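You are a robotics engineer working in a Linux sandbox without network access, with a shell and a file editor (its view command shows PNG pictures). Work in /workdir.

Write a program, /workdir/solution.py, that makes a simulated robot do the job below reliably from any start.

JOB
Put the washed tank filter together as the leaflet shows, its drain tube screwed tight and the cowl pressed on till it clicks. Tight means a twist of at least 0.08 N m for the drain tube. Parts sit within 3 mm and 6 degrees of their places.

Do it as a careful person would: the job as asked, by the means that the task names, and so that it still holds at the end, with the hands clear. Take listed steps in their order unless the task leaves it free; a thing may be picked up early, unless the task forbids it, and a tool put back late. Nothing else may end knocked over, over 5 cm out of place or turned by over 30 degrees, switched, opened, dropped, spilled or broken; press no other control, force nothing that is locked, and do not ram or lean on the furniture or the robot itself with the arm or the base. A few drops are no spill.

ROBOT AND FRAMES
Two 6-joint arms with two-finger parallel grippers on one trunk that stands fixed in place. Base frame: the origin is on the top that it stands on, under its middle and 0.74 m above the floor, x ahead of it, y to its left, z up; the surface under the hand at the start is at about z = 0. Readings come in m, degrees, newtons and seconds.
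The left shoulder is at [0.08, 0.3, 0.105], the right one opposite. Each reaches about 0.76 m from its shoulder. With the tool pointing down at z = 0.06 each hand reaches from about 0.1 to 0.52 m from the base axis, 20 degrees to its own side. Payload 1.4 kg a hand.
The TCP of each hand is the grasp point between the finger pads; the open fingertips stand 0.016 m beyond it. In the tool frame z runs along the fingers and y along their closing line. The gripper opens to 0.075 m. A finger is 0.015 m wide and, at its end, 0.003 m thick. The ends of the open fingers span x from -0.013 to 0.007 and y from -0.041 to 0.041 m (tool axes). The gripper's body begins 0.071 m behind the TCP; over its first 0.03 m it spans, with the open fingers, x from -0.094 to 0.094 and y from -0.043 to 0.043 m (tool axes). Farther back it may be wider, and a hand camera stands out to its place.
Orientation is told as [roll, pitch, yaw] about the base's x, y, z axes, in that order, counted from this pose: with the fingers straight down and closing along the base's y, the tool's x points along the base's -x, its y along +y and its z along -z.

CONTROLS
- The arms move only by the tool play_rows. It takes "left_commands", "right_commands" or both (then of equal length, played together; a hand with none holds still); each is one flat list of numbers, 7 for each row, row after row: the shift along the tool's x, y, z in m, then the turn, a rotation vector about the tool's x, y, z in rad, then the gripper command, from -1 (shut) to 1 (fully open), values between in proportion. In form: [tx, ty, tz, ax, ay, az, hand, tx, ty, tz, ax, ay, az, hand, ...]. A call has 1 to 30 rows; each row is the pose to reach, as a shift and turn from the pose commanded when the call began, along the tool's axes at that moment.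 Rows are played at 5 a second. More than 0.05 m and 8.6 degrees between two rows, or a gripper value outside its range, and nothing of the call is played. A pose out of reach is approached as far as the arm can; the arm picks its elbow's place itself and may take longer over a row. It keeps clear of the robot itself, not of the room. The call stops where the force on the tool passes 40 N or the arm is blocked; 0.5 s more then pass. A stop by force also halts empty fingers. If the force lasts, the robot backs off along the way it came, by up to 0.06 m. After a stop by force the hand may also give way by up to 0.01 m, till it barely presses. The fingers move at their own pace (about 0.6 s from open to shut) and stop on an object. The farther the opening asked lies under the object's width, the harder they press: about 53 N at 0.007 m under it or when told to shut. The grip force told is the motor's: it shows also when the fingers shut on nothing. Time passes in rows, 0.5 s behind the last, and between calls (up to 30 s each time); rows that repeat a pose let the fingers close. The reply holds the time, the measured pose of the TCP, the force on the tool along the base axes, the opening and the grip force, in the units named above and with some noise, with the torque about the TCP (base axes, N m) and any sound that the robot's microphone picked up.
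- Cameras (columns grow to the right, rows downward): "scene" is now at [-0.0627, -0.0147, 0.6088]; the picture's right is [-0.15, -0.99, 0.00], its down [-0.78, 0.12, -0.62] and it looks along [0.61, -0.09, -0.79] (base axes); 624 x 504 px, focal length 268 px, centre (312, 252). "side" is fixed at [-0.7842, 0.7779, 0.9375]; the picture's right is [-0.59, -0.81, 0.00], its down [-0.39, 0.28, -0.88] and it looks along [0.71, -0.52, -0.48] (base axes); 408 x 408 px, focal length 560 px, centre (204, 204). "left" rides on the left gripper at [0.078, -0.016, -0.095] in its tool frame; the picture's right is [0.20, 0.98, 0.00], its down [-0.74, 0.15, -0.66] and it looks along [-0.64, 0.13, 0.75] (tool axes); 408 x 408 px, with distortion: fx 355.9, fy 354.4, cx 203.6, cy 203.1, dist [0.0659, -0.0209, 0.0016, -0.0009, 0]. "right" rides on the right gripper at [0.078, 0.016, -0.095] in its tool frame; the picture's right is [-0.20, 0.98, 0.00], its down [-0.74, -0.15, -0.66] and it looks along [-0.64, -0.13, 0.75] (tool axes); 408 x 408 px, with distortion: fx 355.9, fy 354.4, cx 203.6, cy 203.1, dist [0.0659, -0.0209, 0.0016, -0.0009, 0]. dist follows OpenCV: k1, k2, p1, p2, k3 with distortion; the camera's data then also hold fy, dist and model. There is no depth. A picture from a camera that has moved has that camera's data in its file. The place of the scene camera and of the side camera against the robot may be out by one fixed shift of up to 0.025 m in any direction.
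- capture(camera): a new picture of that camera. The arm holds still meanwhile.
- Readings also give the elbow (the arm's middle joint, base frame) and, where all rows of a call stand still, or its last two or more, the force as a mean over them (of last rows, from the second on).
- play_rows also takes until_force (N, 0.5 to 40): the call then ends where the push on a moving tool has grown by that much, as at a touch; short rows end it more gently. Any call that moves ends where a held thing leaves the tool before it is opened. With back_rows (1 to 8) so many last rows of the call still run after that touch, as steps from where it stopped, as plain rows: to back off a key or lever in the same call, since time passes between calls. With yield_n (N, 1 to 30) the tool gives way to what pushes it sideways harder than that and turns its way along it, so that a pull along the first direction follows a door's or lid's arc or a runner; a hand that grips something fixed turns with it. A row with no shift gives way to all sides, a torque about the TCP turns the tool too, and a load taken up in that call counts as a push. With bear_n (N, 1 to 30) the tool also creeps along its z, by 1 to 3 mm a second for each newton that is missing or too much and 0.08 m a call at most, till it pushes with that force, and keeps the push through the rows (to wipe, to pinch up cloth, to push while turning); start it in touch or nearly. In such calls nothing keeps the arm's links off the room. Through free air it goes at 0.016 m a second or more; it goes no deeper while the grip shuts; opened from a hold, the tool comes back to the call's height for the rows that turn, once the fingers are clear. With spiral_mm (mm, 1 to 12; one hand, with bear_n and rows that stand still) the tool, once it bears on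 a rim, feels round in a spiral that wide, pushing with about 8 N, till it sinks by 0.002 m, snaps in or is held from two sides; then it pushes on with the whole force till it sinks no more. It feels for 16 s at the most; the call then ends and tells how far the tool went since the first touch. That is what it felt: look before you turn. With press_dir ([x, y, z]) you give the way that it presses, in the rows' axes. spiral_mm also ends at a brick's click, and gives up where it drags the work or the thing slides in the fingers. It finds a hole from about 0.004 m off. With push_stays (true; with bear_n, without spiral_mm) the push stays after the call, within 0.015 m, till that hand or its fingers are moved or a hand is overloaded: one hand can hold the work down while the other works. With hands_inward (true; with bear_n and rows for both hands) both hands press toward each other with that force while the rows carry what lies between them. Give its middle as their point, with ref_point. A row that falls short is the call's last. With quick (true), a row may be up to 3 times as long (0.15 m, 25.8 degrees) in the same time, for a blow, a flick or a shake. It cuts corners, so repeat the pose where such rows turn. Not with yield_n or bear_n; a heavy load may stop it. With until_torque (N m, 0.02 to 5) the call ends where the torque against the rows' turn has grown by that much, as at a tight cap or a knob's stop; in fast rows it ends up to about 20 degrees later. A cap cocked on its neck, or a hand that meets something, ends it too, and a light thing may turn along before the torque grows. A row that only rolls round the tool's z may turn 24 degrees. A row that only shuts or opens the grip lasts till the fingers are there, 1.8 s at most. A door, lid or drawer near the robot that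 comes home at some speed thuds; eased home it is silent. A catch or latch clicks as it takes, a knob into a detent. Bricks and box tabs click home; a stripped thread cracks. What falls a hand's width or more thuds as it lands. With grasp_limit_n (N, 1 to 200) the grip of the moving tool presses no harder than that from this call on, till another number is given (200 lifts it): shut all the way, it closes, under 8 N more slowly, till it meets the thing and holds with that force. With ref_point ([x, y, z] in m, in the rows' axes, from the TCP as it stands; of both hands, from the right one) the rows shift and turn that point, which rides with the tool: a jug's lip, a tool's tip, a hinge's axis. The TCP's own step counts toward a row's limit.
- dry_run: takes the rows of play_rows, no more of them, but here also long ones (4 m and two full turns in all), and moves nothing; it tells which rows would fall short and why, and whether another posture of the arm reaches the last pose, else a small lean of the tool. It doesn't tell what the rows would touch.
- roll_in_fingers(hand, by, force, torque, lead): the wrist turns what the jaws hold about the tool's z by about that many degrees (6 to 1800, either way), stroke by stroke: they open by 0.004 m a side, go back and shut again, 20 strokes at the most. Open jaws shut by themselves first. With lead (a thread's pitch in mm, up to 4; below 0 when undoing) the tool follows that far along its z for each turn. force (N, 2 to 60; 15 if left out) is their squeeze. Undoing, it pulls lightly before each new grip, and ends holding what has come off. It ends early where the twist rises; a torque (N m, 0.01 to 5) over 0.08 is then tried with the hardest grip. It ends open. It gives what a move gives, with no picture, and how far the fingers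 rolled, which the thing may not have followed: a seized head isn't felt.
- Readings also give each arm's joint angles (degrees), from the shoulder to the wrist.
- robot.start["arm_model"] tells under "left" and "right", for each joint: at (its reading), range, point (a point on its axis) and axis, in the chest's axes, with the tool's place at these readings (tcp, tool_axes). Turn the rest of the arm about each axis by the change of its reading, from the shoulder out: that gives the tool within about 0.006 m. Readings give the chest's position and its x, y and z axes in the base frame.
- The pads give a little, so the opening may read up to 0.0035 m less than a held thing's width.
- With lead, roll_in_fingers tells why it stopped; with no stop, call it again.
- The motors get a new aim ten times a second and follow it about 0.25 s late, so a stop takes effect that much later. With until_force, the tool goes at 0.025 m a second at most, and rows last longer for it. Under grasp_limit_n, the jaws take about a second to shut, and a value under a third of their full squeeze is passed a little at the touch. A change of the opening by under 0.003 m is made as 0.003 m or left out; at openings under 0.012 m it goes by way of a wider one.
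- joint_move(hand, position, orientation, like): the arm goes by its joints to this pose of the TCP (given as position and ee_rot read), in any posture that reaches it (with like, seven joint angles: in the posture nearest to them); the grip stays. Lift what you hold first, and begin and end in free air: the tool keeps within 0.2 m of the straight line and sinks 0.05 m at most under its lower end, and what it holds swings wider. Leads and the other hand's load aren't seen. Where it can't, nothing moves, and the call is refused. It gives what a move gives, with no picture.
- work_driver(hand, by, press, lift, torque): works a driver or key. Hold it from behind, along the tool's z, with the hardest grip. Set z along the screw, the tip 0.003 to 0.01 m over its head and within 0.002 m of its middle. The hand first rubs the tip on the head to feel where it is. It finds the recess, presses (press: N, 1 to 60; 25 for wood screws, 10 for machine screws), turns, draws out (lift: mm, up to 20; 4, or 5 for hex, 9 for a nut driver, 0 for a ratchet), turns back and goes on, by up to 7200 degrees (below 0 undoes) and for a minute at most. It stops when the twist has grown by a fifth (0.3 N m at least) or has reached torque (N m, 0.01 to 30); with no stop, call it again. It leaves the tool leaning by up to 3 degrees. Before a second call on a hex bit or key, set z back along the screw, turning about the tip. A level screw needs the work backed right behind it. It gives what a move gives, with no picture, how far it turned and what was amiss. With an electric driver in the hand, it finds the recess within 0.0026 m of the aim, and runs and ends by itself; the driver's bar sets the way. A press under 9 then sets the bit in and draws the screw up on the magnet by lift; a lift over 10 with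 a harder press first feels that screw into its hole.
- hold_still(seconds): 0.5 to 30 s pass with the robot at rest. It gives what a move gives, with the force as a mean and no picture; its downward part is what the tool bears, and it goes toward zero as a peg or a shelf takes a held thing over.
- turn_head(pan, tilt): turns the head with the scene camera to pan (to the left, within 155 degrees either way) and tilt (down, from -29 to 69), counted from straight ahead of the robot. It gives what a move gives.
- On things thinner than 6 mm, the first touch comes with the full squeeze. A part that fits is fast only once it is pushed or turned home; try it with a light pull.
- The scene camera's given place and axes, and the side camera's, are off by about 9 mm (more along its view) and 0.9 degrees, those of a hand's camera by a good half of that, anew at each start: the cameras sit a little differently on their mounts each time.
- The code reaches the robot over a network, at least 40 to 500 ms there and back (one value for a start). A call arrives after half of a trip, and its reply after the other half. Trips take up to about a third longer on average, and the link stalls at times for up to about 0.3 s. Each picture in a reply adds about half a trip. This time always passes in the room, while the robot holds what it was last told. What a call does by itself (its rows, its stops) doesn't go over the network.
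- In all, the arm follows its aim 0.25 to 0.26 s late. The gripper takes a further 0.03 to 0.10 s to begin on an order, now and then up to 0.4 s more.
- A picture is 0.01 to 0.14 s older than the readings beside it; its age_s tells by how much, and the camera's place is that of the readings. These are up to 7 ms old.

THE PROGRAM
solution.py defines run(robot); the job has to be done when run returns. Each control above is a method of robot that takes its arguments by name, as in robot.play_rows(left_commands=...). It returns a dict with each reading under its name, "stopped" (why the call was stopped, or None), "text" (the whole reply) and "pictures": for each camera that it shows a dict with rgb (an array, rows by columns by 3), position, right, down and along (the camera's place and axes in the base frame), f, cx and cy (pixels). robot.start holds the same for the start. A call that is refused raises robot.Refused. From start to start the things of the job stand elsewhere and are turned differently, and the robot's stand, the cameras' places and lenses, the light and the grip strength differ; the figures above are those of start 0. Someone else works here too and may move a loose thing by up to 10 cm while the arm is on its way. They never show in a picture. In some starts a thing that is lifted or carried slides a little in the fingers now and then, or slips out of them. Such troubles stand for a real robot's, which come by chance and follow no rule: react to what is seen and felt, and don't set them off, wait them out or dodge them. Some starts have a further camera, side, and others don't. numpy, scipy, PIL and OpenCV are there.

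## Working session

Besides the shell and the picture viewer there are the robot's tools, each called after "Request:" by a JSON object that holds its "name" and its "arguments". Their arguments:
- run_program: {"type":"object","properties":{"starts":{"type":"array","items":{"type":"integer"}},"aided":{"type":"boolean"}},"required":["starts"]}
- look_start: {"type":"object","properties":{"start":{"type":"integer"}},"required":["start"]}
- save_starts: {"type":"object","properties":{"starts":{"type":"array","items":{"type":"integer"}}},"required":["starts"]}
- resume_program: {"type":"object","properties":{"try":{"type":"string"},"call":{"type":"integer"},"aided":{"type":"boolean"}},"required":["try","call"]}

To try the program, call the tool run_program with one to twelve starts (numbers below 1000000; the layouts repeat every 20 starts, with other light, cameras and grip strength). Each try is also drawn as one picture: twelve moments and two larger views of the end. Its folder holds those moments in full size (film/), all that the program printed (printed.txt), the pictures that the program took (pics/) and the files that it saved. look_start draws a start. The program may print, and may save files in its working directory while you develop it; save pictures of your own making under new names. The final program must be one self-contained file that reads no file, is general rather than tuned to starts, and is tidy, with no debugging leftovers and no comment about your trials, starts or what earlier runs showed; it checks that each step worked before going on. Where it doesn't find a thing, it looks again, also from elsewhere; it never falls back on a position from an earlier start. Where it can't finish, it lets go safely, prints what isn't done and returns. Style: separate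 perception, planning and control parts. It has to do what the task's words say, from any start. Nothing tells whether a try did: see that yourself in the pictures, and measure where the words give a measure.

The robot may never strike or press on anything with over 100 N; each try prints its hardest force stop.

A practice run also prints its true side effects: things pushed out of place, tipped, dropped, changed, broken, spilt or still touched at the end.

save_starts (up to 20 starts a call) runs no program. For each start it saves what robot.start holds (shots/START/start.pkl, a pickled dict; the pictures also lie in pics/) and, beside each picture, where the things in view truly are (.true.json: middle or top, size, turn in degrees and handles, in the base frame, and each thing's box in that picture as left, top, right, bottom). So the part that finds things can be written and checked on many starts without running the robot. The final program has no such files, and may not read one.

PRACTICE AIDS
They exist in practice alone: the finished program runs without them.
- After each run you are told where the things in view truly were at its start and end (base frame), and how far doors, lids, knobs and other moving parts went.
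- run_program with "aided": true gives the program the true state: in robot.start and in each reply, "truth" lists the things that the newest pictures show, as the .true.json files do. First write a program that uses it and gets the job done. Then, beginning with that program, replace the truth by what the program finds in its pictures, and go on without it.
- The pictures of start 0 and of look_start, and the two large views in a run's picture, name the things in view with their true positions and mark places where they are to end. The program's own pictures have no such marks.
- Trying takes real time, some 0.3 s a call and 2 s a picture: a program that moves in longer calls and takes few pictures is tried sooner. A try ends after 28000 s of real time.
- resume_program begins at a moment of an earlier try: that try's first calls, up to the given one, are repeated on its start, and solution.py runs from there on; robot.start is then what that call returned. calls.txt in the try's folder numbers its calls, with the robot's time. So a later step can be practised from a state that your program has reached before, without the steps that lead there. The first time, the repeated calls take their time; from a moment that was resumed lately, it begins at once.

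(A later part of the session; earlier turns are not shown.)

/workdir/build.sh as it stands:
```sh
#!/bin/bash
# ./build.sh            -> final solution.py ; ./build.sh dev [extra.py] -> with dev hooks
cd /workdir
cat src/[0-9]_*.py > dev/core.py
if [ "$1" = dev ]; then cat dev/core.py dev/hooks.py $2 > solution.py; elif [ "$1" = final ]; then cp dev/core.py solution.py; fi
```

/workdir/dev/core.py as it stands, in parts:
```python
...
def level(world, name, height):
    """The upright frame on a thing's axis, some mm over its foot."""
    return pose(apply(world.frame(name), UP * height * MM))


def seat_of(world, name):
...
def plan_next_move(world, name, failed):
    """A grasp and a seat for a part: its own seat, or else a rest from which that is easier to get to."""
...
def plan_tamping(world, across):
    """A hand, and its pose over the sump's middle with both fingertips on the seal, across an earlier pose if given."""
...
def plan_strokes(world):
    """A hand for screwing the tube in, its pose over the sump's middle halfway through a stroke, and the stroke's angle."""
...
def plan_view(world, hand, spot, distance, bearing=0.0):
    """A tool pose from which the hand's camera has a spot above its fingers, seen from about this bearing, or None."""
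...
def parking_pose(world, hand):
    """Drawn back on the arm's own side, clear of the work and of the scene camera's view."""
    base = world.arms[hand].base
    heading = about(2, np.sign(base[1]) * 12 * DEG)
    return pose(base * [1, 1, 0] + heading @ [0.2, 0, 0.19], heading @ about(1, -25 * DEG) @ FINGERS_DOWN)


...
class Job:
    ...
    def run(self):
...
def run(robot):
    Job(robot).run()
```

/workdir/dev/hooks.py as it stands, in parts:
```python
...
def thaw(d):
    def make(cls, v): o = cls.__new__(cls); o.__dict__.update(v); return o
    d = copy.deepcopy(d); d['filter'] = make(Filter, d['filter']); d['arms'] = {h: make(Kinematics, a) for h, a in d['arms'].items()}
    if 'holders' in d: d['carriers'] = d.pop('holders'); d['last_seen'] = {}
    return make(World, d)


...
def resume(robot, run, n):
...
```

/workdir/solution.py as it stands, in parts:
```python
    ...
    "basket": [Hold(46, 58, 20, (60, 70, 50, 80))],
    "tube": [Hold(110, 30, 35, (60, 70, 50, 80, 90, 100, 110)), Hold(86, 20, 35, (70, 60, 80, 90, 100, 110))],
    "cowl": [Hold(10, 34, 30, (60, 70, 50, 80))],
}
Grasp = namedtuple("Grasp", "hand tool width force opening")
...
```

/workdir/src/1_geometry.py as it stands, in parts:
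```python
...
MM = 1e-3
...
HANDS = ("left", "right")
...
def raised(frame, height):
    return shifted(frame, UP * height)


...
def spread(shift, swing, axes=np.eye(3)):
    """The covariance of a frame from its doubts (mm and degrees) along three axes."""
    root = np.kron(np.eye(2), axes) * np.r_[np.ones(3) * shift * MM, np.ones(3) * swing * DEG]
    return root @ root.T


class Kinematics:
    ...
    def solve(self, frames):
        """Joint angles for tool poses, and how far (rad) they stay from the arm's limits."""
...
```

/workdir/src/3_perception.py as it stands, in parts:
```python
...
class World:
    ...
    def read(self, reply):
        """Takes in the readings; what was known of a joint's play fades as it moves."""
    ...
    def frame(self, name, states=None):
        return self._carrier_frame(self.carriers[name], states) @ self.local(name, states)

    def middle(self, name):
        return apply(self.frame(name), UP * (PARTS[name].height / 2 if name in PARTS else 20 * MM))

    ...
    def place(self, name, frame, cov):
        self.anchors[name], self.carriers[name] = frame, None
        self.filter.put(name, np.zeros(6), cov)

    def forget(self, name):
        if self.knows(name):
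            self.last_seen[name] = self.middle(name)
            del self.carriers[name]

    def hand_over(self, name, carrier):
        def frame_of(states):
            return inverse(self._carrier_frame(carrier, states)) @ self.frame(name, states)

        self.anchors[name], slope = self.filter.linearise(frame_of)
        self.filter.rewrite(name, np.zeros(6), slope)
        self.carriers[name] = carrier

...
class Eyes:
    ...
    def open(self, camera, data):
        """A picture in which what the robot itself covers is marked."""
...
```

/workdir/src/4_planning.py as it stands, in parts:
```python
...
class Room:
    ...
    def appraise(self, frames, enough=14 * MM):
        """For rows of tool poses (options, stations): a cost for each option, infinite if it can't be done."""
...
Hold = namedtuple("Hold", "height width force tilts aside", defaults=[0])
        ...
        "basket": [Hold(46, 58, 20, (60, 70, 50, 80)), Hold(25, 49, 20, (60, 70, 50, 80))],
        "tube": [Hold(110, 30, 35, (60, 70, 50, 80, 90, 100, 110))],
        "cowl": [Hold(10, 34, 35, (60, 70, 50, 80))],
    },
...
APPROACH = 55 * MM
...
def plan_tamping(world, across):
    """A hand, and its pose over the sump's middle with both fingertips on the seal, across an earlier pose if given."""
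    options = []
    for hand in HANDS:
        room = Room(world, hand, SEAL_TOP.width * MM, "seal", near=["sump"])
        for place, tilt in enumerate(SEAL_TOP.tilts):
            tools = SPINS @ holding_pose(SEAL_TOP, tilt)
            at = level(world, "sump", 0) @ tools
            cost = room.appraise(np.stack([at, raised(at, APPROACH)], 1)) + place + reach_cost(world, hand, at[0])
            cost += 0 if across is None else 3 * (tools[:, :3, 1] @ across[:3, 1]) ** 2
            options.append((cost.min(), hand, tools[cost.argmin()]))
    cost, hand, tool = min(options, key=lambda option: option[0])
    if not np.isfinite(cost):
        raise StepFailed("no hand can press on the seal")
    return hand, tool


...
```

View /tmp/s.png

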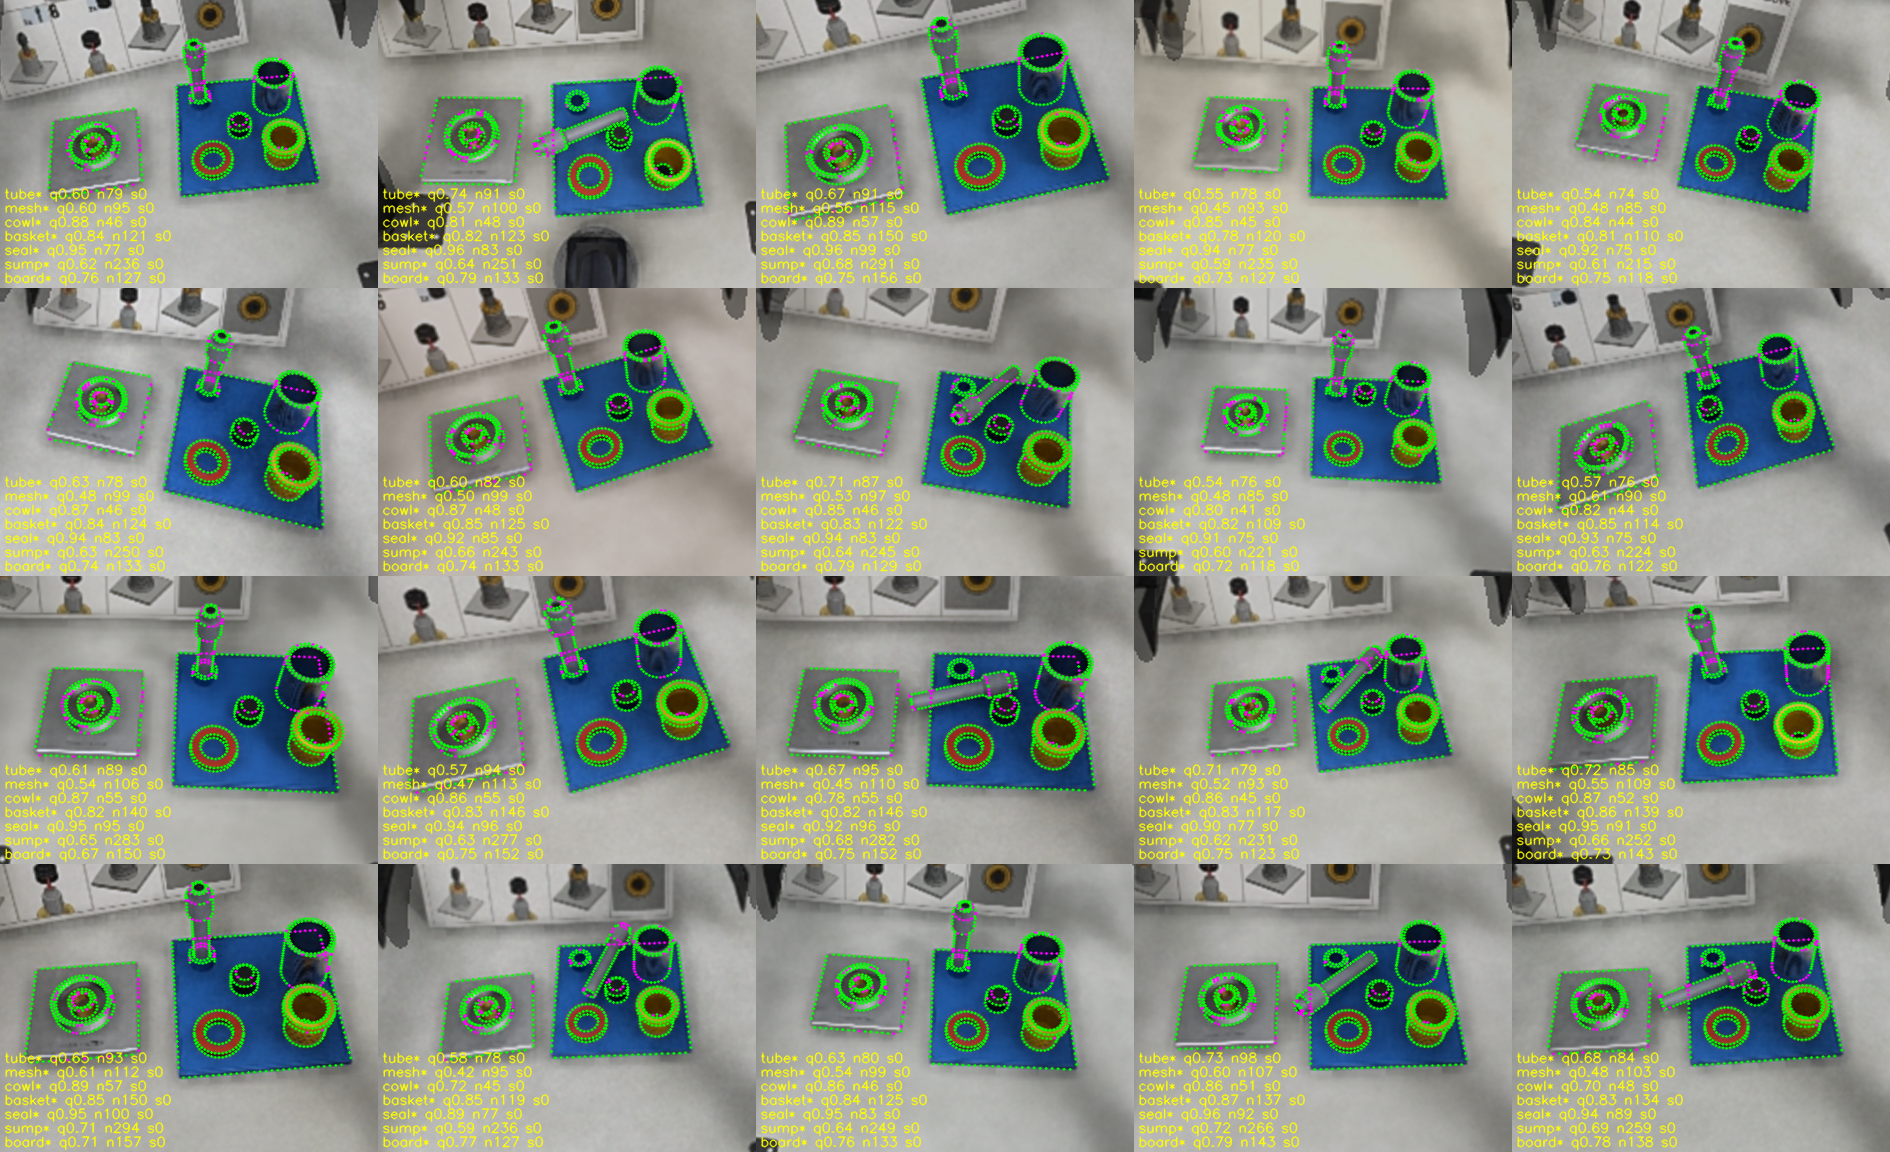

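```bash
cd /workdir && cat > tools/t_plan.py <<'EOF'
exec(open('/workdir/tools/ld.py').read())
import sys
for s in map(int,sys.argv[1:]):
    w=thaw(pickle.load(open(f'/workdir/dev/world{s}.pkl','rb'))); print('==',s,'sump',w.frame('sump')[:2,3],'board',w.frame('board')[:2,3],flush=True)
    for h in HANDS: w.joints[h]=w.arms[h].solve(parking_pose(w,h))[0]
    for h in HANDS:
        for n in ('sump','board'):
            if plan_view(w,h,w.middle(n),.27) is None: print('NO VIEW',h,n)
    for n in ('seal','mesh','basket','tube','cowl'):
        try:
            for k in range(3):
                g,seat=plan_next_move(w,n,[])
                if seat.mouths: break
                w.place(n,seat.frame,spread(1,1))
        except StepFailed as e: print('FAIL',e)
        w.place(n,seat_of(w,n).frame,spread(1,1)); w.hand_over(n,'sump')
        try:
            if n=='seal': t=plan_tamping(w,None)[1]; w.forget('seal'); plan_tamping(w,t)
            if n=='tube': plan_strokes(w); w.place(n,level(w,'sump',14.3),spread(1,1)); w.hand_over(n,'sump')
        except StepFailed as e: print('FAIL',e)
EOF
python3 tools/t_plan.py 0 1 2 3 4 5 6 7 8 9 > /tmp/a.txt 2>&1 & python3 tools/t_plan.py 10 11 12 13 14 15 16 17 18 19 > /tmp/b.txt 2>&1; wait; cat /tmp/a.txt /tmp/b.txt | sed 's/  */ /g; s/\. / /g; s/\[ /[/; s/ upright//; s/GRASP //'
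```

```text
== 0 sump [0.34 0.15] board [0.34 -0.08]
seal left cost 3.7 tilt 5 h 5 q [-53 38 76 62 2 18.] home 1.8s
FAIL no hand can press on the seal
mesh left cost 2.4 tilt 32 h 32 q [-51 43 65 41 8 13.] home 0.8s
basket left cost 2.0 tilt 22 h 44 q [-62 37 69 52 0 0.] home 0.4s
tube left cost 2.0 tilt 32 h 101 q [-43 22 82 44 1 1.] home 0.2s
STROKES left tilt 12 angle 112 q [-29 8 92 67 1 3.]
cowl left cost 2.0 tilt 25 h 6 q [-53 32 87 36 -0 -1.] home 0.5s
== 1 sump [0.15 0.18] board [0.16 -0.03]
seal left cost 4.0 tilt 5 h 5 q [-78 13 112 50 0 4.] home 2.2s
FAIL no hand can press on the seal
mesh left cost 0.7 tilt 12 h 32 q [-68 30 82 56 0 0.] home 1.2s
basket left cost 1.8 tilt 22 h 44 q [-83 16 100 42 -1 -3.] home 0.5s
tube lying right cost 3.6 tilt 90 h 110 q [86 20 103 44 12 -32.] home 0.2s
STROKES left tilt 12 angle 112 q [-52 -28 122 74 -1 -4.]
cowl right cost 3.9 tilt 35 h 6 q [70 -16 145 15 1 2.] home 0.8s
== 2 sump [0.29 0.12] board [0.29 -0.09]
seal left cost 3.6 tilt 5 h 5 q [-59 32 85 58 0 5.] home 2.0s
FAIL no hand can press on the seal
mesh left cost 1.9 tilt 22 h 32 q [-57 47 54 57 1 3.] home 0.8s
basket left cost 1.9 tilt 22 h 44 q [-68 34 73 50 -1 -2.] home 0.5s
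tube left cost 1.9 tilt 32 h 101 q [-49 15 91 43 -2 -3.] home 0.2s
STROKES left tilt 12 angle 112 q [-38 2 99 67 0 2.]
cowl left cost 1.9 tilt 25 h 6 q [-59 27 95 34 1 3.] home 0.6s
== 3 sump [0.31 0.15] board [0.31 -0.06]
seal left cost 3.6 tilt 5 h 5 q [-55 30 89 57 1 8.] home 2.1s
FAIL no hand can press on the seal
mesh left cost 1.9 tilt 22 h 32 q [-54 44 60 54 -1 -3.] home 0.9s
basket left cost 1.7 tilt 12 h 44 q [-64 43 57 67 -0 -0.] home 0.5s
tube left cost 1.9 tilt 32 h 101 q [-44 13 94 42 -0 0.] home 0.2s
STROKES left tilt 12 angle 112 q [-32 2 99 67 0 0.]
cowl left cost 1.9 tilt 25 h 6 q [-55 24 98 33 -1 -2.] home 0.7s
== 4 sump [0.34 0.13] board [0.34 -0.08]
seal left cost 3.7 tilt 5 h 5 q [-54 37 77 61 1 14.] home 2.3s
FAIL no hand can press on the seal
mesh left cost 2.4 tilt 32 h 32 q [-55 42 66 41 -9 -15.] home 0.8s
basket left cost 2.0 tilt 22 h 44 q [-63 38 68 53 2 4.] home 0.5s
tube left cost 2.0 tilt 32 h 101 q [-45 22 82 45 -3 -3.] home 0.2s
STROKES left tilt 12 angle 112 q [-32 10 90 68 0 0.]
cowl left cost 2.1 tilt 25 h 6 q [-54 31 88 36 1 3.] home 0.5s
== 5 sump [0.3 0.14] board [0.3 -0.08]
seal left cost 3.6 tilt 5 h 5 q [-58 31 87 58 1 12.] home 2.0s
FAIL no hand can press on the seal
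mesh left cost 1.9 tilt 22 h 32 q [-56 45 58 55 0 1.] home 0.9s
basket left cost 1.9 tilt 22 h 44 q [-67 32 77 49 -1 -3.] home 0.4s
tube left cost 1.9 tilt 32 h 101 q [-46 13 93 42 2 3.] home 0.2s
STROKES left tilt 12 angle 112 q [-35 2 99 67 -1 -2.]
cowl left cost 1.9 tilt 25 h 6 q [-57 25 97 33 1 2.] home 0.6s
== 6 sump [0.34 0.13] board [0.34 -0.08]
seal left cost 3.7 tilt 5 h 5 q [-53 36 79 61 1 8.] home 2.1s
FAIL no hand can press on the seal
mesh left cost 2.4 tilt 32 h 32 q [-50 40 69 39 7 12.] home 0.7s
basket left cost 2.0 tilt 22 h 44 q [-62 38 67 53 -0 -1.] home 0.4s
tube left cost 2.0 tilt 32 h 101 q [-43 18 87 43 -0 -1.] home 0.2s
STROKES left tilt 12 angle 112 q [-30 10 90 68 0 2.]
cowl left cost 2.0 tilt 25 h 6 q [-53 30 89 36 -1 -3.] home 0.5s
== 7 sump [0.35 0.14] board [0.36 -0.08]
seal left cost 3.8 tilt 5 h 5 q [-49 36 78 62 -2 -29.] home 1.4s
FAIL no hand can press on the seal
mesh left cost 2.4 tilt 32 h 32 q [-50 49 54 45 2 3.] home 0.7s
basket left cost 2.0 tilt 22 h 44 q [-60 43 60 56 -1 -2.] home 0.4s
tube lying right cost 8.4 tilt 50 h 106 q [59 25 111 28 36 -86.] home 0.2s
STROKES left tilt 12 angle 112 q [-29 12 88 68 1 3.]
cowl left cost 2.1 tilt 25 h 6 q [-52 35 81 39 -1 -3.] home 0.6s
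== 8 sump [0.35 0.1 ] board [0.35 -0.11]
seal left cost 4.0 tilt 5 h 5 q [-54 43 66 66 0 0.] home 1.8s
FAIL no hand can press on the seal
mesh left cost 2.5 tilt 32 h 32 q [-56 51 50 48 -8 -13.] home 0.7s
basket left cost 2.1 tilt 22 h 44 q [-63 47 51 59 -1 -2.] home 0.4s
tube left cost 2.1 tilt 32 h 101 q [-45 29 72 48 -2 -2.] home 0.2s
STROKES left tilt 12 angle 112 q [-35 15 84 69 -1 -3.]
cowl left cost 2.2 tilt 25 h 6 q [-48 46 63 47 7 15.] home 0.5s
== 9 sump [0.32 0.14] board [0.32 -0.08]
seal left cost 4.0 tilt 5 h 5 q [-59 34 82 61 4 55.] home 1.8s
FAIL no hand can press on the seal
mesh left cost 1.9 tilt 22 h 32 q [-55 49 51 58 1 2.] home 0.9s
basket left cost 1.9 tilt 22 h 44 q [-65 33 76 49 1 3.] home 0.5s
tube left cost 1.9 tilt 22 h 101 q [-45 28 70 60 -2 -4.] home 0.2s
STROKES left tilt 12 angle 112 q [-31 5 96 67 0 1.]
cowl left cost 2.0 tilt 25 h 6 q [-50 19 105 31 -4 -9.] home 0.8s
== 10 sump [0.27 0.11] board [0.27 -0.1 ]
seal left cost 3.5 tilt 5 h 5 q [-63 31 86 58 1 7.] home 1.9s
FAIL no hand can press on the seal
mesh left cost 1.9 tilt 22 h 32 q [-63 48 52 59 -7 -18.] home 0.8s
basket left cost 1.8 tilt 22 h 44 q [-71 39 66 53 1 3.] home 0.4s
tube left cost 1.8 tilt 32 h 101 q [-52 12 94 42 -1 -3.] home 0.2s
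STROKES left tilt 12 angle 112 q [-42 -1 102 67 -0 -2.]
cowl left cost 1.9 tilt 25 h 6 q [-62 26 96 33 -1 -3.] home 0.6s
== 11 sump [0.3 0.15] board [0.29 -0.06]
seal left cost 3.5 tilt 5 h 5 q [-57 26 94 55 0 1.] home 2.3s
FAIL no hand can press on the seal
mesh left cost 1.8 tilt 22 h 32 q [-56 40 67 51 0 0.] home 0.9s
basket left cost 1.2 tilt 12 h 44 q [-67 39 64 65 0 2.] home 0.5s
tube left cost 1.8 tilt 32 h 101 q [-45 10 97 42 2 2.] home 0.2s
STROKES left tilt 12 angle 112 q [-32 -0 101 67 -0 -0.]
cowl left cost 1.9 tilt 25 h 6 q [-57 21 102 31 -0 -0.] home 0.8s
== 12 sump [0.31 0.14] board [0.31 -0.07]
seal left cost 3.6 tilt 5 h 5 q [-55 30 87 57 0 1.] home 2.1s
FAIL no hand can press on the seal
mesh left cost 1.9 tilt 22 h 32 q [-57 48 54 57 -1 -2.] home 0.9s
basket left cost 1.9 tilt 22 h 44 q [-65 32 77 49 0 1.] home 0.5s
FAIL no hand can take the tube where it is and bring it to its place
STROKES left tilt 12 angle 112 q [-33 3 98 67 -0 -1.]
cowl left cost 1.9 tilt 25 h 6 q [-56 26 96 33 -1 -1.] home 0.7s
== 13 sump [0.34 0.12] board [0.33 -0.07]
seal left cost 3.8 tilt 5 h 5 q [-51 29 89 57 -2 -29.] home 2.4s
FAIL no hand can press on the seal
mesh left cost 2.5 tilt 32 h 32 q [-50 39 71 40 12 20.] home 0.9s
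basket left cost 2.0 tilt 22 h 44 q [-63 35 73 51 -0 -0.] home 0.5s
tube lying right cost 4.0 tilt 80 h 109 q [25 32 85 57 -9 68.] home 0.2s
STROKES left tilt 12 angle 112 q [-32 10 90 68 -0 -0.]
cowl left cost 2.1 tilt 25 h 6 q [-54 28 93 34 -1 -2.] home 0.6s
== 14 sump [0.26 0.24] board [0.26 0.03]
seal left cost 3.3 tilt 5 h 5 q [-53 8 118 49 1 14.] home 2.0s
FAIL no hand can press on the seal
mesh left cost 0.8 tilt 12 h 32 q [-54 31 79 57 0 2.] home 1.1s
basket left cost 1.0 tilt 12 h 44 q [-66 16 98 54 -1 -3.] home 0.6s
tube left cost 1.6 tilt 32 h 101 q [-39 -8 115 41 -1 -1.] home 0.2s
STROKES left tilt 12 angle 112 q [-17 -16 115 69 -0 -1.]
cowl left cost 1.9 tilt 25 h 6 q [-53 3 125 27 -0 -1.] home 0.7s
== 15 sump [0.32 0.12] board [0.32 -0.09]
seal left cost 3.7 tilt 5 h 5 q [-55 36 79 61 1 10.] home 2.0s
FAIL no hand can press on the seal
mesh left cost 2.3 tilt 32 h 32 q [-58 41 68 39 -6 -10.] home 0.8s
basket left cost 2.0 tilt 22 h 44 q [-64 37 69 52 1 1.] home 0.4s
tube left cost 2.0 tilt 32 h 101 q [-45 19 85 44 0 1.] home 0.2s
STROKES left tilt 12 angle 112 q [-34 8 93 67 -0 -2.]
cowl left cost 2.0 tilt 25 h 6 q [-53 31 88 36 0 -0.] home 0.6s
== 16 sump [0.32 0.16] board [0.33 -0.04]
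seal left cost 3.6 tilt 5 h 5 q [-49 28 91 56 -0 -0.] home 2.2s
FAIL no hand can press on the seal
mesh left cost 1.9 tilt 22 h 32 q [-52 43 61 54 1 4.] home 1.0s
basket left cost 1.3 tilt 12 h 44 q [-61 38 65 64 1 4.] home 0.5s
tube lying right cost 4.0 tilt 90 h 110 q [28 32 85 49 -4 58.] home 0.2s
STROKES left tilt 12 angle 112 q [-29 4 97 67 1 3.]
cowl left cost 1.9 tilt 25 h 6 q [-52 24 98 33 -2 -3.] home 0.6s
== 17 sump [0.34 0.13] board [0.34 -0.08]
seal left cost 3.7 tilt 5 h 5 q [-54 36 78 61 1 13.] home 1.9s
FAIL no hand can press on the seal
mesh left cost 2.4 tilt 32 h 32 q [-50 41 68 40 9 15.] home 0.8s
basket left cost 2.0 tilt 22 h 44 q [-62 38 68 52 1 3.] home 0.4s
tube left cost 2.0 tilt 32 h 101 q [-43 19 85 44 2 3.] home 0.2s
STROKES left tilt 12 angle 112 q [-31 11 90 68 0 1.]
cowl left cost 2.1 tilt 25 h 6 q [-53 30 89 36 1 2.] home 0.6s
== 18 sump [0.31 0.13] board [0.31 -0.08]
seal left cost 4.4 tilt 5 h 5 q [-54 24 96 58 -5 -77.] home 2.0s
FAIL no hand can press on the seal
mesh left cost 2.2 tilt 22 h 32 q [-55 51 48 59 -1 -2.] home 0.9s
basket left cost 1.9 tilt 22 h 44 q [-65 35 72 51 0 1.] home 0.4s
tube lying right cost 3.1 tilt 70 h 108 q [66 27 97 48 21 -62.] home 0.2s
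STROKES left tilt 12 angle 112 q [-34 6 95 67 -0 -2.]
cowl left cost 2.0 tilt 25 h 6 q [-56 28 92 35 -1 -1.] home 0.5s
== 19 sump [0.33 0.14] board [0.34 -0.08]
seal left cost 3.7 tilt 5 h 5 q [-51 33 83 59 -2 -19.] home 2.1s
FAIL no hand can press on the seal
mesh left cost 2.3 tilt 32 h 32 q [-53 41 69 39 -1 -1.] home 0.7s
basket left cost 2.0 tilt 22 h 44 q [-62 37 69 52 1 1.] home 0.5s
FAIL no hand can take the tube where it is and bring it to its place
STROKES left tilt 12 angle 112 q [-30 8 93 67 0 2.]
cowl left cost 2.0 tilt 25 h 6 q [-53 31 88 36 0 0.] home 0.5s
```

```bash
cd /workdir && python3 - <<'EOF'
def sub(path, old, new):
    s = open(path).read()
    assert s.count(old) == 1, (path, old, s.count(old))
    open(path, 'w').write(s.replace(old, new))
sub('src/4_planning.py', '''room.appraise(np.stack([at, raised(at, APPROACH)], 1)) + place''', '''room.appraise(np.stack([raised(at, 14 * MM), raised(at, APPROACH)], 1)) + place''')
sub('src/4_planning.py', '''        "tube": [Hold(110, 30, 35, (60, 70, 50, 80, 90, 100, 110))],
''', '''        "tube": [Hold(110, 30, 35, (60, 70, 50, 80, 90, 100, 110)),
                 *(Hold(height, 20, 35, (90, 75, 105)) for height in (78, 55, 30))],
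''')
EOF
./build.sh; (python3 tools/t_plan.py 1 12 7 > /tmp/a.txt 2>&1 & python3 tools/t_plan.py 19 14 8 > /tmp/b.txt 2>&1; wait); cat /tmp/a.txt /tmp/b.txt | sed 's/  */ /g; s/\. / /g; s/\[ /[/; s/ upright//; s/GRASP //' | grep -v '^seal\|^mesh\|^bask'; ./build.sh dev
```

```text
== 1 sump [0.15 0.18] board [0.16 -0.03]
TAMP left tilt 0 q [-47 -14 137 57 -0 -15.]
TAMP left tilt 0 q [-65 -19 141 58 -0 55.]
tube lying right cost 3.6 tilt 90 h 110 q [86 20 103 44 12 -32.] home 0.3s
STROKES left tilt 12 angle 112 q [-52 -28 122 74 -1 -4.]
cowl right cost 3.9 tilt 35 h 6 q [70 -16 145 15 1 2.] home 0.7s
== 12 sump [0.31 0.14] board [0.31 -0.07]
TAMP left tilt 0 q [-33 18 105 58 -0 -1.]
TAMP left tilt 0 q [-41 11 113 56 -0 71.]
tube lying left cost 7.1 tilt 90 h 30 q [-51 31 87 57 -4 25.] REST [91.27 128.73 10.17] axis [ 0.71 -0.71 0.05] 7.3s
tube lying left cost 2.6 tilt 70 h 108 q [-58 28 99 69 11 -10.] home 0.4s
STROKES left tilt 12 angle 112 q [-33 3 98 67 -0 -1.]
cowl left cost 1.9 tilt 25 h 6 q [-56 26 96 33 -1 -1.] home 0.6s
== 7 sump [0.35 0.14] board [0.36 -0.08]
TAMP left tilt 0 q [-29 26 93 61 -0 3.]
TAMP left tilt 0 q [-21 19 102 58 -0 -69.]
tube lying right cost 8.4 tilt 50 h 106 q [59 25 111 28 36 -86.] home 0.3s
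STROKES left tilt 12 angle 112 q [-29 12 88 68 1 3.]
cowl left cost 2.1 tilt 25 h 6 q [-52 35 81 39 -1 -3.] home 0.5s
== 19 sump [0.33 0.14] board [0.34 -0.08]
TAMP left tilt 0 q [-30 22 99 59 -0 2.]
TAMP left tilt 0 q [-22 15 107 57 -0 -70.]
tube lying left cost 4.2 tilt 90 h 55 q [-50 36 78 60 -4 22.] REST [131.27 108.73 10.17] axis [0.71 -0.71 0.05] 10.4s
tube lying left cost 3.0 tilt 80 h 109 q [-55 26 97 62 9 -8.] home 0.5s
STROKES left tilt 12 angle 112 q [-30 8 93 67 0 2.]
cowl left cost 2.0 tilt 25 h 6 q [-53 31 88 36 0 0.] home 0.5s
== 14 sump [0.26 0.24] board [0.26 0.03]
TAMP left tilt 0 q [-17 -0 125 55 -0 -1.]
TAMP left tilt 0 q [-28 -7 132 55 -0 68.]
tube left cost 1.6 tilt 32 h 101 q [-39 -8 115 41 -1 -1.] home 0.2s
STROKES left tilt 12 angle 112 q [-17 -16 115 69 -0 -1.]
cowl left cost 1.9 tilt 25 h 6 q [-53 3 125 27 -0 -1.] home 0.6s
== 8 sump [0.35 0.1 ] board [0.35 -0.11]
TAMP left tilt 0 q [-35 29 88 63 -0 -3.]
TAMP left tilt 0 q [-42 22 98 60 -0 70.]
tube left cost 2.1 tilt 32 h 101 q [-45 29 72 48 -2 -2.] home 0.3s
STROKES left tilt 12 angle 112 q [-35 15 84 69 -1 -3.]
cowl left cost 2.2 tilt 25 h 6 q [-48 46 63 47 7 15.] home 0.5s
```

```bash
cd /workdir && sed -i 's/(spots\[:, 0\] > 0.14) \& (spots\[:, 0\] < world.frame("board")\[0, 3\] + 0.06)/(spots[:, 0] > 0.1 + radius) \& (spots[:, 0] < world.frame("board")[0, 3] + 0.08)/' src/4_planning.py && grep -n "0.1 + radius" src/4_planning.py && ./build.sh dev
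```

```text
232:    spots = spots[(spots[:, 0] > 0.1 + radius) & (spots[:, 0] < world.frame("board")[0, 3] + 0.08)]
```

Request:
{"name": "run_program", "arguments": {"starts": [0]}}

```text
start 0: the program ran to its end; ended at 756 s after 469 calls; force stops 0; side effects: none; picture: runs/022_start0/film.png
truly, at the start (base frame, m): 
truly, at the end (base frame, m): 
.9, 0.6, -1.8] Tz 0.01 gap 32.8 30.1
  #460 left move(1) at [326.96 138.65 167.33] miss [ 1.3  -0.8   0.87 -0.16 -0.39 -0.11] F [-0.4, 0.2, 0.1] Tz 0.0 gap 32.8 30.3
  #461 look left corr [0.3  0.24 0.01]: basket q0.84 n186 s1 | board q0.77 n87 s0 | cowl q0.73 n96 s0 | tube!(0.69) q0.83 n70 s0 | mesh q0.68 n61 s1 | sump q0.51 n20 s0
       basket on sump [ 1.05 -0.56 51.66] axis [-0.01  0.35] 
       cowl on sump [  1.8   -0.03 144.47] axis [-0.45  0.2 ] in hand [ 1.92  0.05 24.06] axis [-0.43  0.01 -0.9 ]
       mesh on sump [ 0.15  0.82 22.62] axis [ 0.43 -0.7 ] 
       tube on sump [-3.14  1.75 14.6 ] axis [ 1.31 -0.4 ] 
  #462 left move(1) at [327.39 139.01 165.76] miss [ 1.99 -0.69  1.25 -0.35 -0.35  0.03] F [-4.0, 1.3, -3.4] Tz 0.08 gap 32.8 30.2
   #463 play_rows {} -> STOP None | HEARD snap
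     pressed: tip [ -0.1    0.51 145.36] F [-0.93, 0.37, 18.86] [-1.8, 0.0, 18.4] T [-0.12, 0.05, 0.02] lag [-0.03  3.63  4.56  4.25  0.38  0.07]
     pressed: tip [  0.7   -0.4  148.29] F None [-1.8, 2.7, -1.1] T [-0.11, -0.01, -0.03] lag [0.07 0.45 0.04 0.31 0.01 0.08]
  #464 left press(2) at [327.54 137.81 163.63] miss [ 2.13 -1.89 -0.88 -0.28 -0.25  0.17] F [-1.8, 2.7, -1.1] Tz -0.03 gap 32.8 30.0
  #465 look left corr [ 0.25  0.57 -0.25]: basket q0.81 n190 s0 | board q0.79 n87 s1 | cowl q0.84 n85 s0 | tube q0.75 n64 s0 | mesh q0.66 n64 s1 | sump q0.48 n23 s0
       basket on sump [ 1.05 -0.56 51.65] axis [-0.01  0.35] 
       cowl on sump [  2.37  -0.54 140.48] axis [ 0.43 -0.18] in hand [ 1.86  0.08 24.1 ] axis [-0.44  0.01 -0.9 ]
       mesh on sump [ 0.13  0.79 22.66] axis [ 0.46 -0.68] 
       tube on sump [-2.93  1.68 14.73] axis [ 1.14 -0.32] 
  #466 left open(1) at [327.85 138.64 163.19]  F [-1.8, 1.6, -0.4] Tz -0.06 gap 49.9 0.0
  #467 left move(1) at [308.87 150.49 212.59] miss [ 1.38 -0.47 -0.18 -0.22 -0.19  0.03] F [0.7, 1.1, -0.2] Tz -0.04 gap 49.9 0.0
  #468 look left corr [ 0.08 -0.19 -0.18]: basket q0.83 n134 s0 | board q0.81 n80 s1 | cowl q0.89 n111 s0 | tube q0.70 n46 s1 | mesh q0.70 n27 s0
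       basket on sump [ 1.05 -0.55 51.65] axis [-0.01  0.35] 
       cowl on sump [  2.08  -0.29 140.32] axis [0.12 0.23] 
       mesh on sump [ 0.13  0.81 22.66] axis [ 0.47 -0.67] 
       tube on sump [-2.79  1.62 14.75] axis [ 1.12 -0.3 ] 
== #468 leave   (1058s)
  #469 left travel(1) at [255.55 340.94 191.13] miss [-0.08 -0.84  1.13 -0.06  0.19 -0.01] F [-0.8, -1.6, -2.0] Tz 0.02 gap 49.9 0.1
The tank filter is together.
== end #469 looks 134  1060s
```

View /workdir/runs/022_start0/film.png

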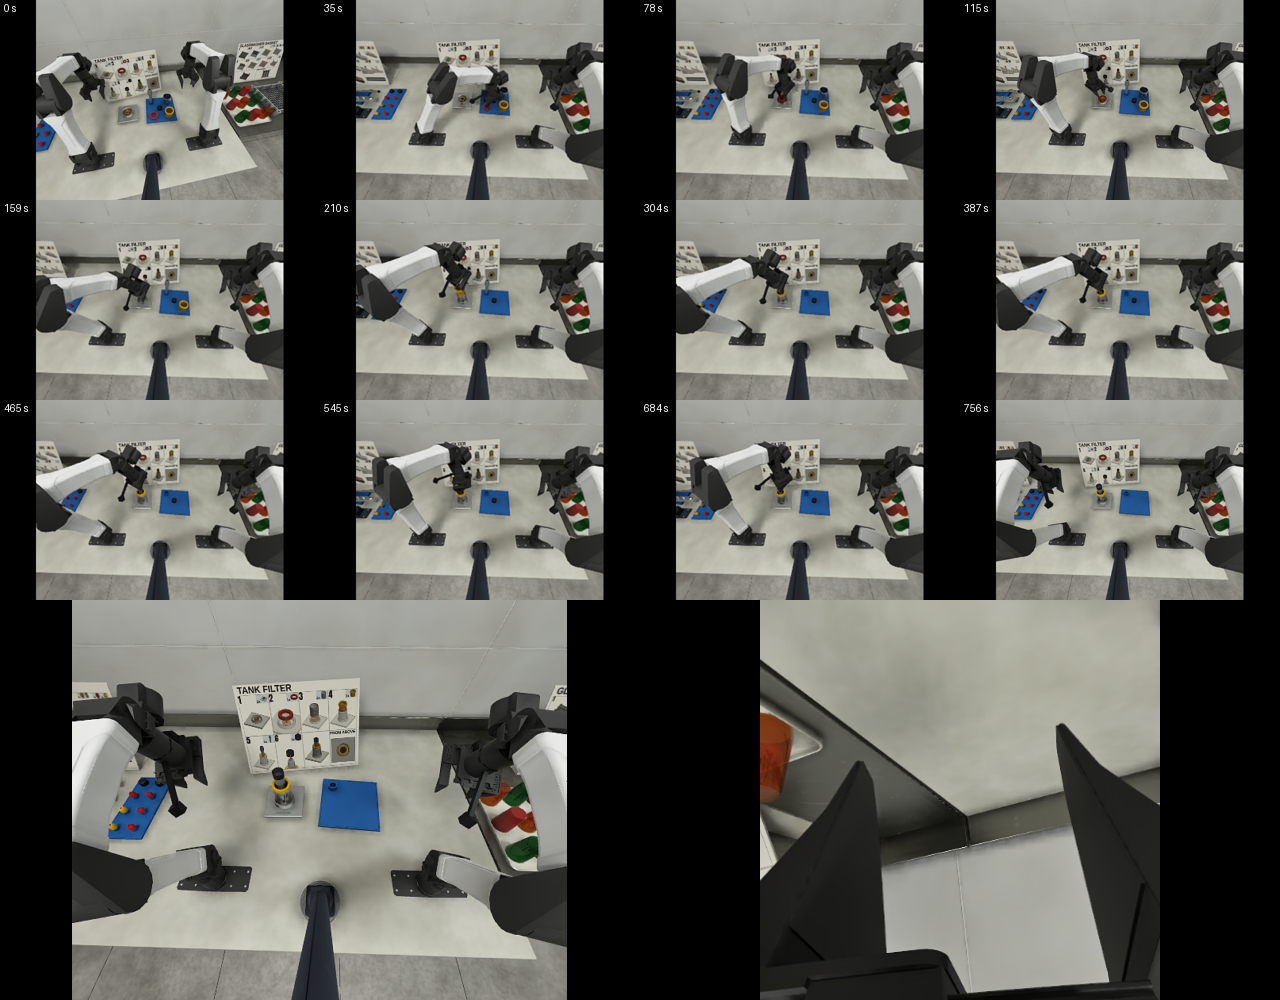

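```bash
cd /workdir && grep -n "^==\|GRASP\|TAMP\|STROKES\|Setback\|STOP\|find\|pressed" runs/022*/printed.txt | sed 's/  */ /g' | cut -c1-170
```

```text
4: #4 find board up in scene span 0.40 -> q0.74 [344.66 -77.3 -0. ] axis [-0. -0.] (1.9s)
5: #4 find sump up in scene span 0.40 -> q0.65 [339.93 147.35 -0. ] axis [-0. -0.] (1.9s)
6: #4 find seal up in scene span 0.13 -> q0.95 [294.04 -25.24 8. ] axis [-0.04 0.02] (0.1s)
7: #4 find basket up in scene span 0.13 -> q0.85 [ 290.64 -127.13 8. ] axis [-0.01 0.08] (0.1s)
8: #4 find cowl up in scene span 0.13 -> q0.86 [344.52 -71.61 8. ] axis [ 0. -0.] (0.1s)
9: #4 find mesh up in scene span 0.13 -> q0.60 [ 391.39 -130.29 7.99] axis [-0.01 0.13] (0.1s)
10: #4 find tube up,ly in scene span 0.13 -> q0.66 [403.31 -15.04 8. ] axis [ 0.21 -0.28] (1.9s)
11:== #4 fit seal (12s)
13:GRASP seal upright left cost 3.7 tilt 5 h 5 q [-52. 36. 78. 61. 1. 13.] home 0.9s
32:== #23 put seal (43s)
37:== #27 enter seal (53s)
49: pressed: tip [ 7.25 20.81 30.83] F [-2.34, 1.52, 0.16] [-1.3, 1.3, -0.5] T [-0.01, -0.05, 0.03] lag [0.11 0.62 0.19 0.02 0.07 0.12]
50: pressed: tip [ 7.73 21.22 30.85] F None [-6.7, 2.3, -2.4] T [0.0, -0.06, 0.03] lag [-0.1 -0.14 0.17 -0.13 -0.01 -0.1 ]
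58:== #46 tamp_seal (81s)
59:TAMP left tilt 0 q [-31. 22. 98. 60. -0. 1.]
69: pressed: tip [-3.18 0.85 16.65] F [1.55, -0.64, 30.84] [1.8, -1.0, 30.4] T [-0.16, -0.05, -0.02] lag [-0.05 6.81 5.15 -5.06 0.27 -0.35]
70: pressed: tip [ 0.14 0.15 22.71] F None [-3.1, 1.9, 2.3] T [0.11, 0.01, -0.01] lag [-0.15 0.8 0.51 -0.2 0.06 -0.06]
73:TAMP left tilt 0 q [-23. 16. 107. 57. -0. -71.]
81: pressed: tip [-4.03 1.52 16.31] F [3.41, -1.08, 32.35] [3.5, -0.3, 32.5] T [0.36, 0.29, -0.03] lag [-0.11 6.69 5.72 -2.42 -3.88 0.04]
82: pressed: tip [-0.68 -0.45 22.85] F None [5.3, -1.4, 3.1] T [-0.03, 0.04, -0.05] lag [-0.27 0.85 0.44 -0.03 -0.65 -0.1 ]
85:== #72 fit mesh (124s)
87:GRASP mesh upright left cost 2.4 tilt 32 h 32 q [-52. 44. 62. 43. 9. 14.] home 0.6s
102:== #89 put mesh (149s)
107:== #93 enter mesh (160s)
119: pressed: tip [ 0.17 0.35 51.48] F [-1.03, 0.0, 12.44] [-2.4, 0.5, 11.4] T [0.03, -0.01, 0.0] lag [-0.16 2.63 3.03 4.15 -0.13 -0.22]
120: pressed: tip [ 1.28 -0.45 53.14] F None [2.8, -2.0, 1.9] T [0.05, 0.1, -0.01] lag [-0.08 0.04 0.22 0.03 -0.16 -0.05]
128:== #108 fit basket (194s)
130:GRASP basket upright left cost 2.0 tilt 22 h 44 q [-63. 38. 67. 52. 1. 1.] home 0.3s
145:== #123 put basket (216s)
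151:== #127 enter basket (225s)
166: pressed: tip [-0.33 0.63 94.13] F [-1.15, 0.94, 7.01] [3.7, -0.6, 10.4] T [-0.07, 0.08, -0.06] lag [0.42 1.79 1.78 1.19 0.49 0.11]
167: pressed: tip [ 0.23 0.17 94.86] F None [-1.1, 0.4, -0.8] T [0.0, -0.01, -0.01] lag [-0.07 0.04 0.09 0.07 -0.1 0.03]
177:== #150 fit tube (274s)
179:GRASP tube upright left cost 2.0 tilt 32 h 101 q [-44. 22. 82. 43. 1. 2.] home 0.2s
194:== #162 put tube (292s)
199:== #166 enter tube (301s)
213:== #173 enter tube (313s)
230:== #186 enter tube (334s)
248: pressed: tip [ -0.69 1.3 122.12] F [-2.21, 1.58, 3.38] [-1.1, 1.3, 4.8] T [-0.05, 0.15, 0.02] lag [-0.09 0.92 1.32 -0.09 0.12 0.07]
249: pressed: tip [ -0.75 1.02 122.64] F None [4.3, -0.8, 3.5] T [-0.18, 0.0, -0.1] lag [0.06 0.07 0.02 0. 0.03 0.06]
255: pressed: tip [ -0.99 1.16 121.63] F [0.42, 1.11, 9.81] [-1.8, 1.2, 6.8] T [-0.18, 0.21, 0.02] lag [-0.02 2.08 1.9 1.4 0.29 0.31]
256: pressed: tip [ -0.45 1.38 122.3 ] F None [-2.0, 1.1, -1.1] T [0.0, 0.08, 0.01] lag [-0.16 0.19 -0.12 0.22 -0.03 0.12]
269:GRASP tube upright left cost 2.1 tilt 32 h 101 q [-34. -9. 112. 47. -9. -16.] home 0.1s
295:== #216 put tube (414s)
300:== #219 enter tube (419s)
314:== #234 enter tube (443s)
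331:== #249 enter tube (472s)
349: pressed: tip [ -0.76 1.8 120.79] F [-2.73, 3.06, 2.7] [-2.1, 2.2, 2.5] T [-0.29, -0.04, 0.0] lag [-0.26 1.22 0.8 0.3 -0.01 0.08]
350: pressed: tip [ -0.35 2.02 121.42] F None [2.2, -1.1, 1.0] T [-0.1, 0.09, 0.01] lag [-0.15 0.04 0.08 -0.02 -0.03 0.13]
356: pressed: tip [ -1.02 1.5 119.97] F [-1.52, 0.87, 8.85] [-1.4, 1.3, 8.5] T [-0.13, 0.2, 0.02] lag [-0.15 2.07 1.65 1.38 0.15 0.15]
357: pressed: tip [ -0.61 1.31 121.23] F None [2.1, -0.2, 2.2] T [-0.01, 0.12, 0.01] lag [-0.07 0.08 0.15 -0.04 -0.04 0.12]
363:Setback: the tube doesn't go home
364:== #266 recover (534s)
381:== #276 fit tube (562s)
382:== #276 put tube (562s)
388:== #281 enter tube (577s)
402:== #296 enter tube (600s)
435:== #318 enter tube (645s)
469: pressed: tip [ -0.89 1.34 121.56] F [1.47, -0.08, 4.94] [1.3, -0.1, 4.5] T [-0.01, 0.11, -0.05] lag [-0.02 0.96 0.87 0.83 0.21 0.17]
470: pressed: tip [ -0.54 1.49 122.07] F None [3.7, 0.0, 3.1] T [-0.24, 0.09, -0.08] lag [0.02 0.04 0.04 0.01 0.15 0.11]
482:== #350 screw_tube (719s)
483:STROKES left tilt 12 angle 112 q [-31. 8. 92. 68. 0. 1.]
580: #420 play_rows {'until_torque': 0.15} -> STOP stopped in row 13 (left hand): the torque grew by the amount asked; the commanded pose is now the measured one | HEARD 
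587:== #422 nip (977s)
599:== #432 nip -> 0.22999999999999998
601:== #433 fit cowl (995s)
603:GRASP cowl upright left cost 2.2 tilt 25 h 6 q [-55. 33. 85. 37. -0. -0.] home 0.3s
618:== #446 put cowl (1012s)
626:== #450 enter cowl (1019s)
647: #463 play_rows {} -> STOP None | HEARD snap
648: pressed: tip [ -0.1 0.51 145.36] F [-0.93, 0.37, 18.86] [-1.8, 0.0, 18.4] T [-0.12, 0.05, 0.02] lag [-0.03 3.63 4.56 4.25 0.38 0.07]
649: pressed: tip [ 0.7 -0.4 148.29] F None [-1.8, 2.7, -1.1] T [-0.11, -0.01, -0.03] lag [0.07 0.45 0.04 0.31 0.01 0.08]
663:== #468 leave (1058s)
666:== end #469 looks 134 1060s
```

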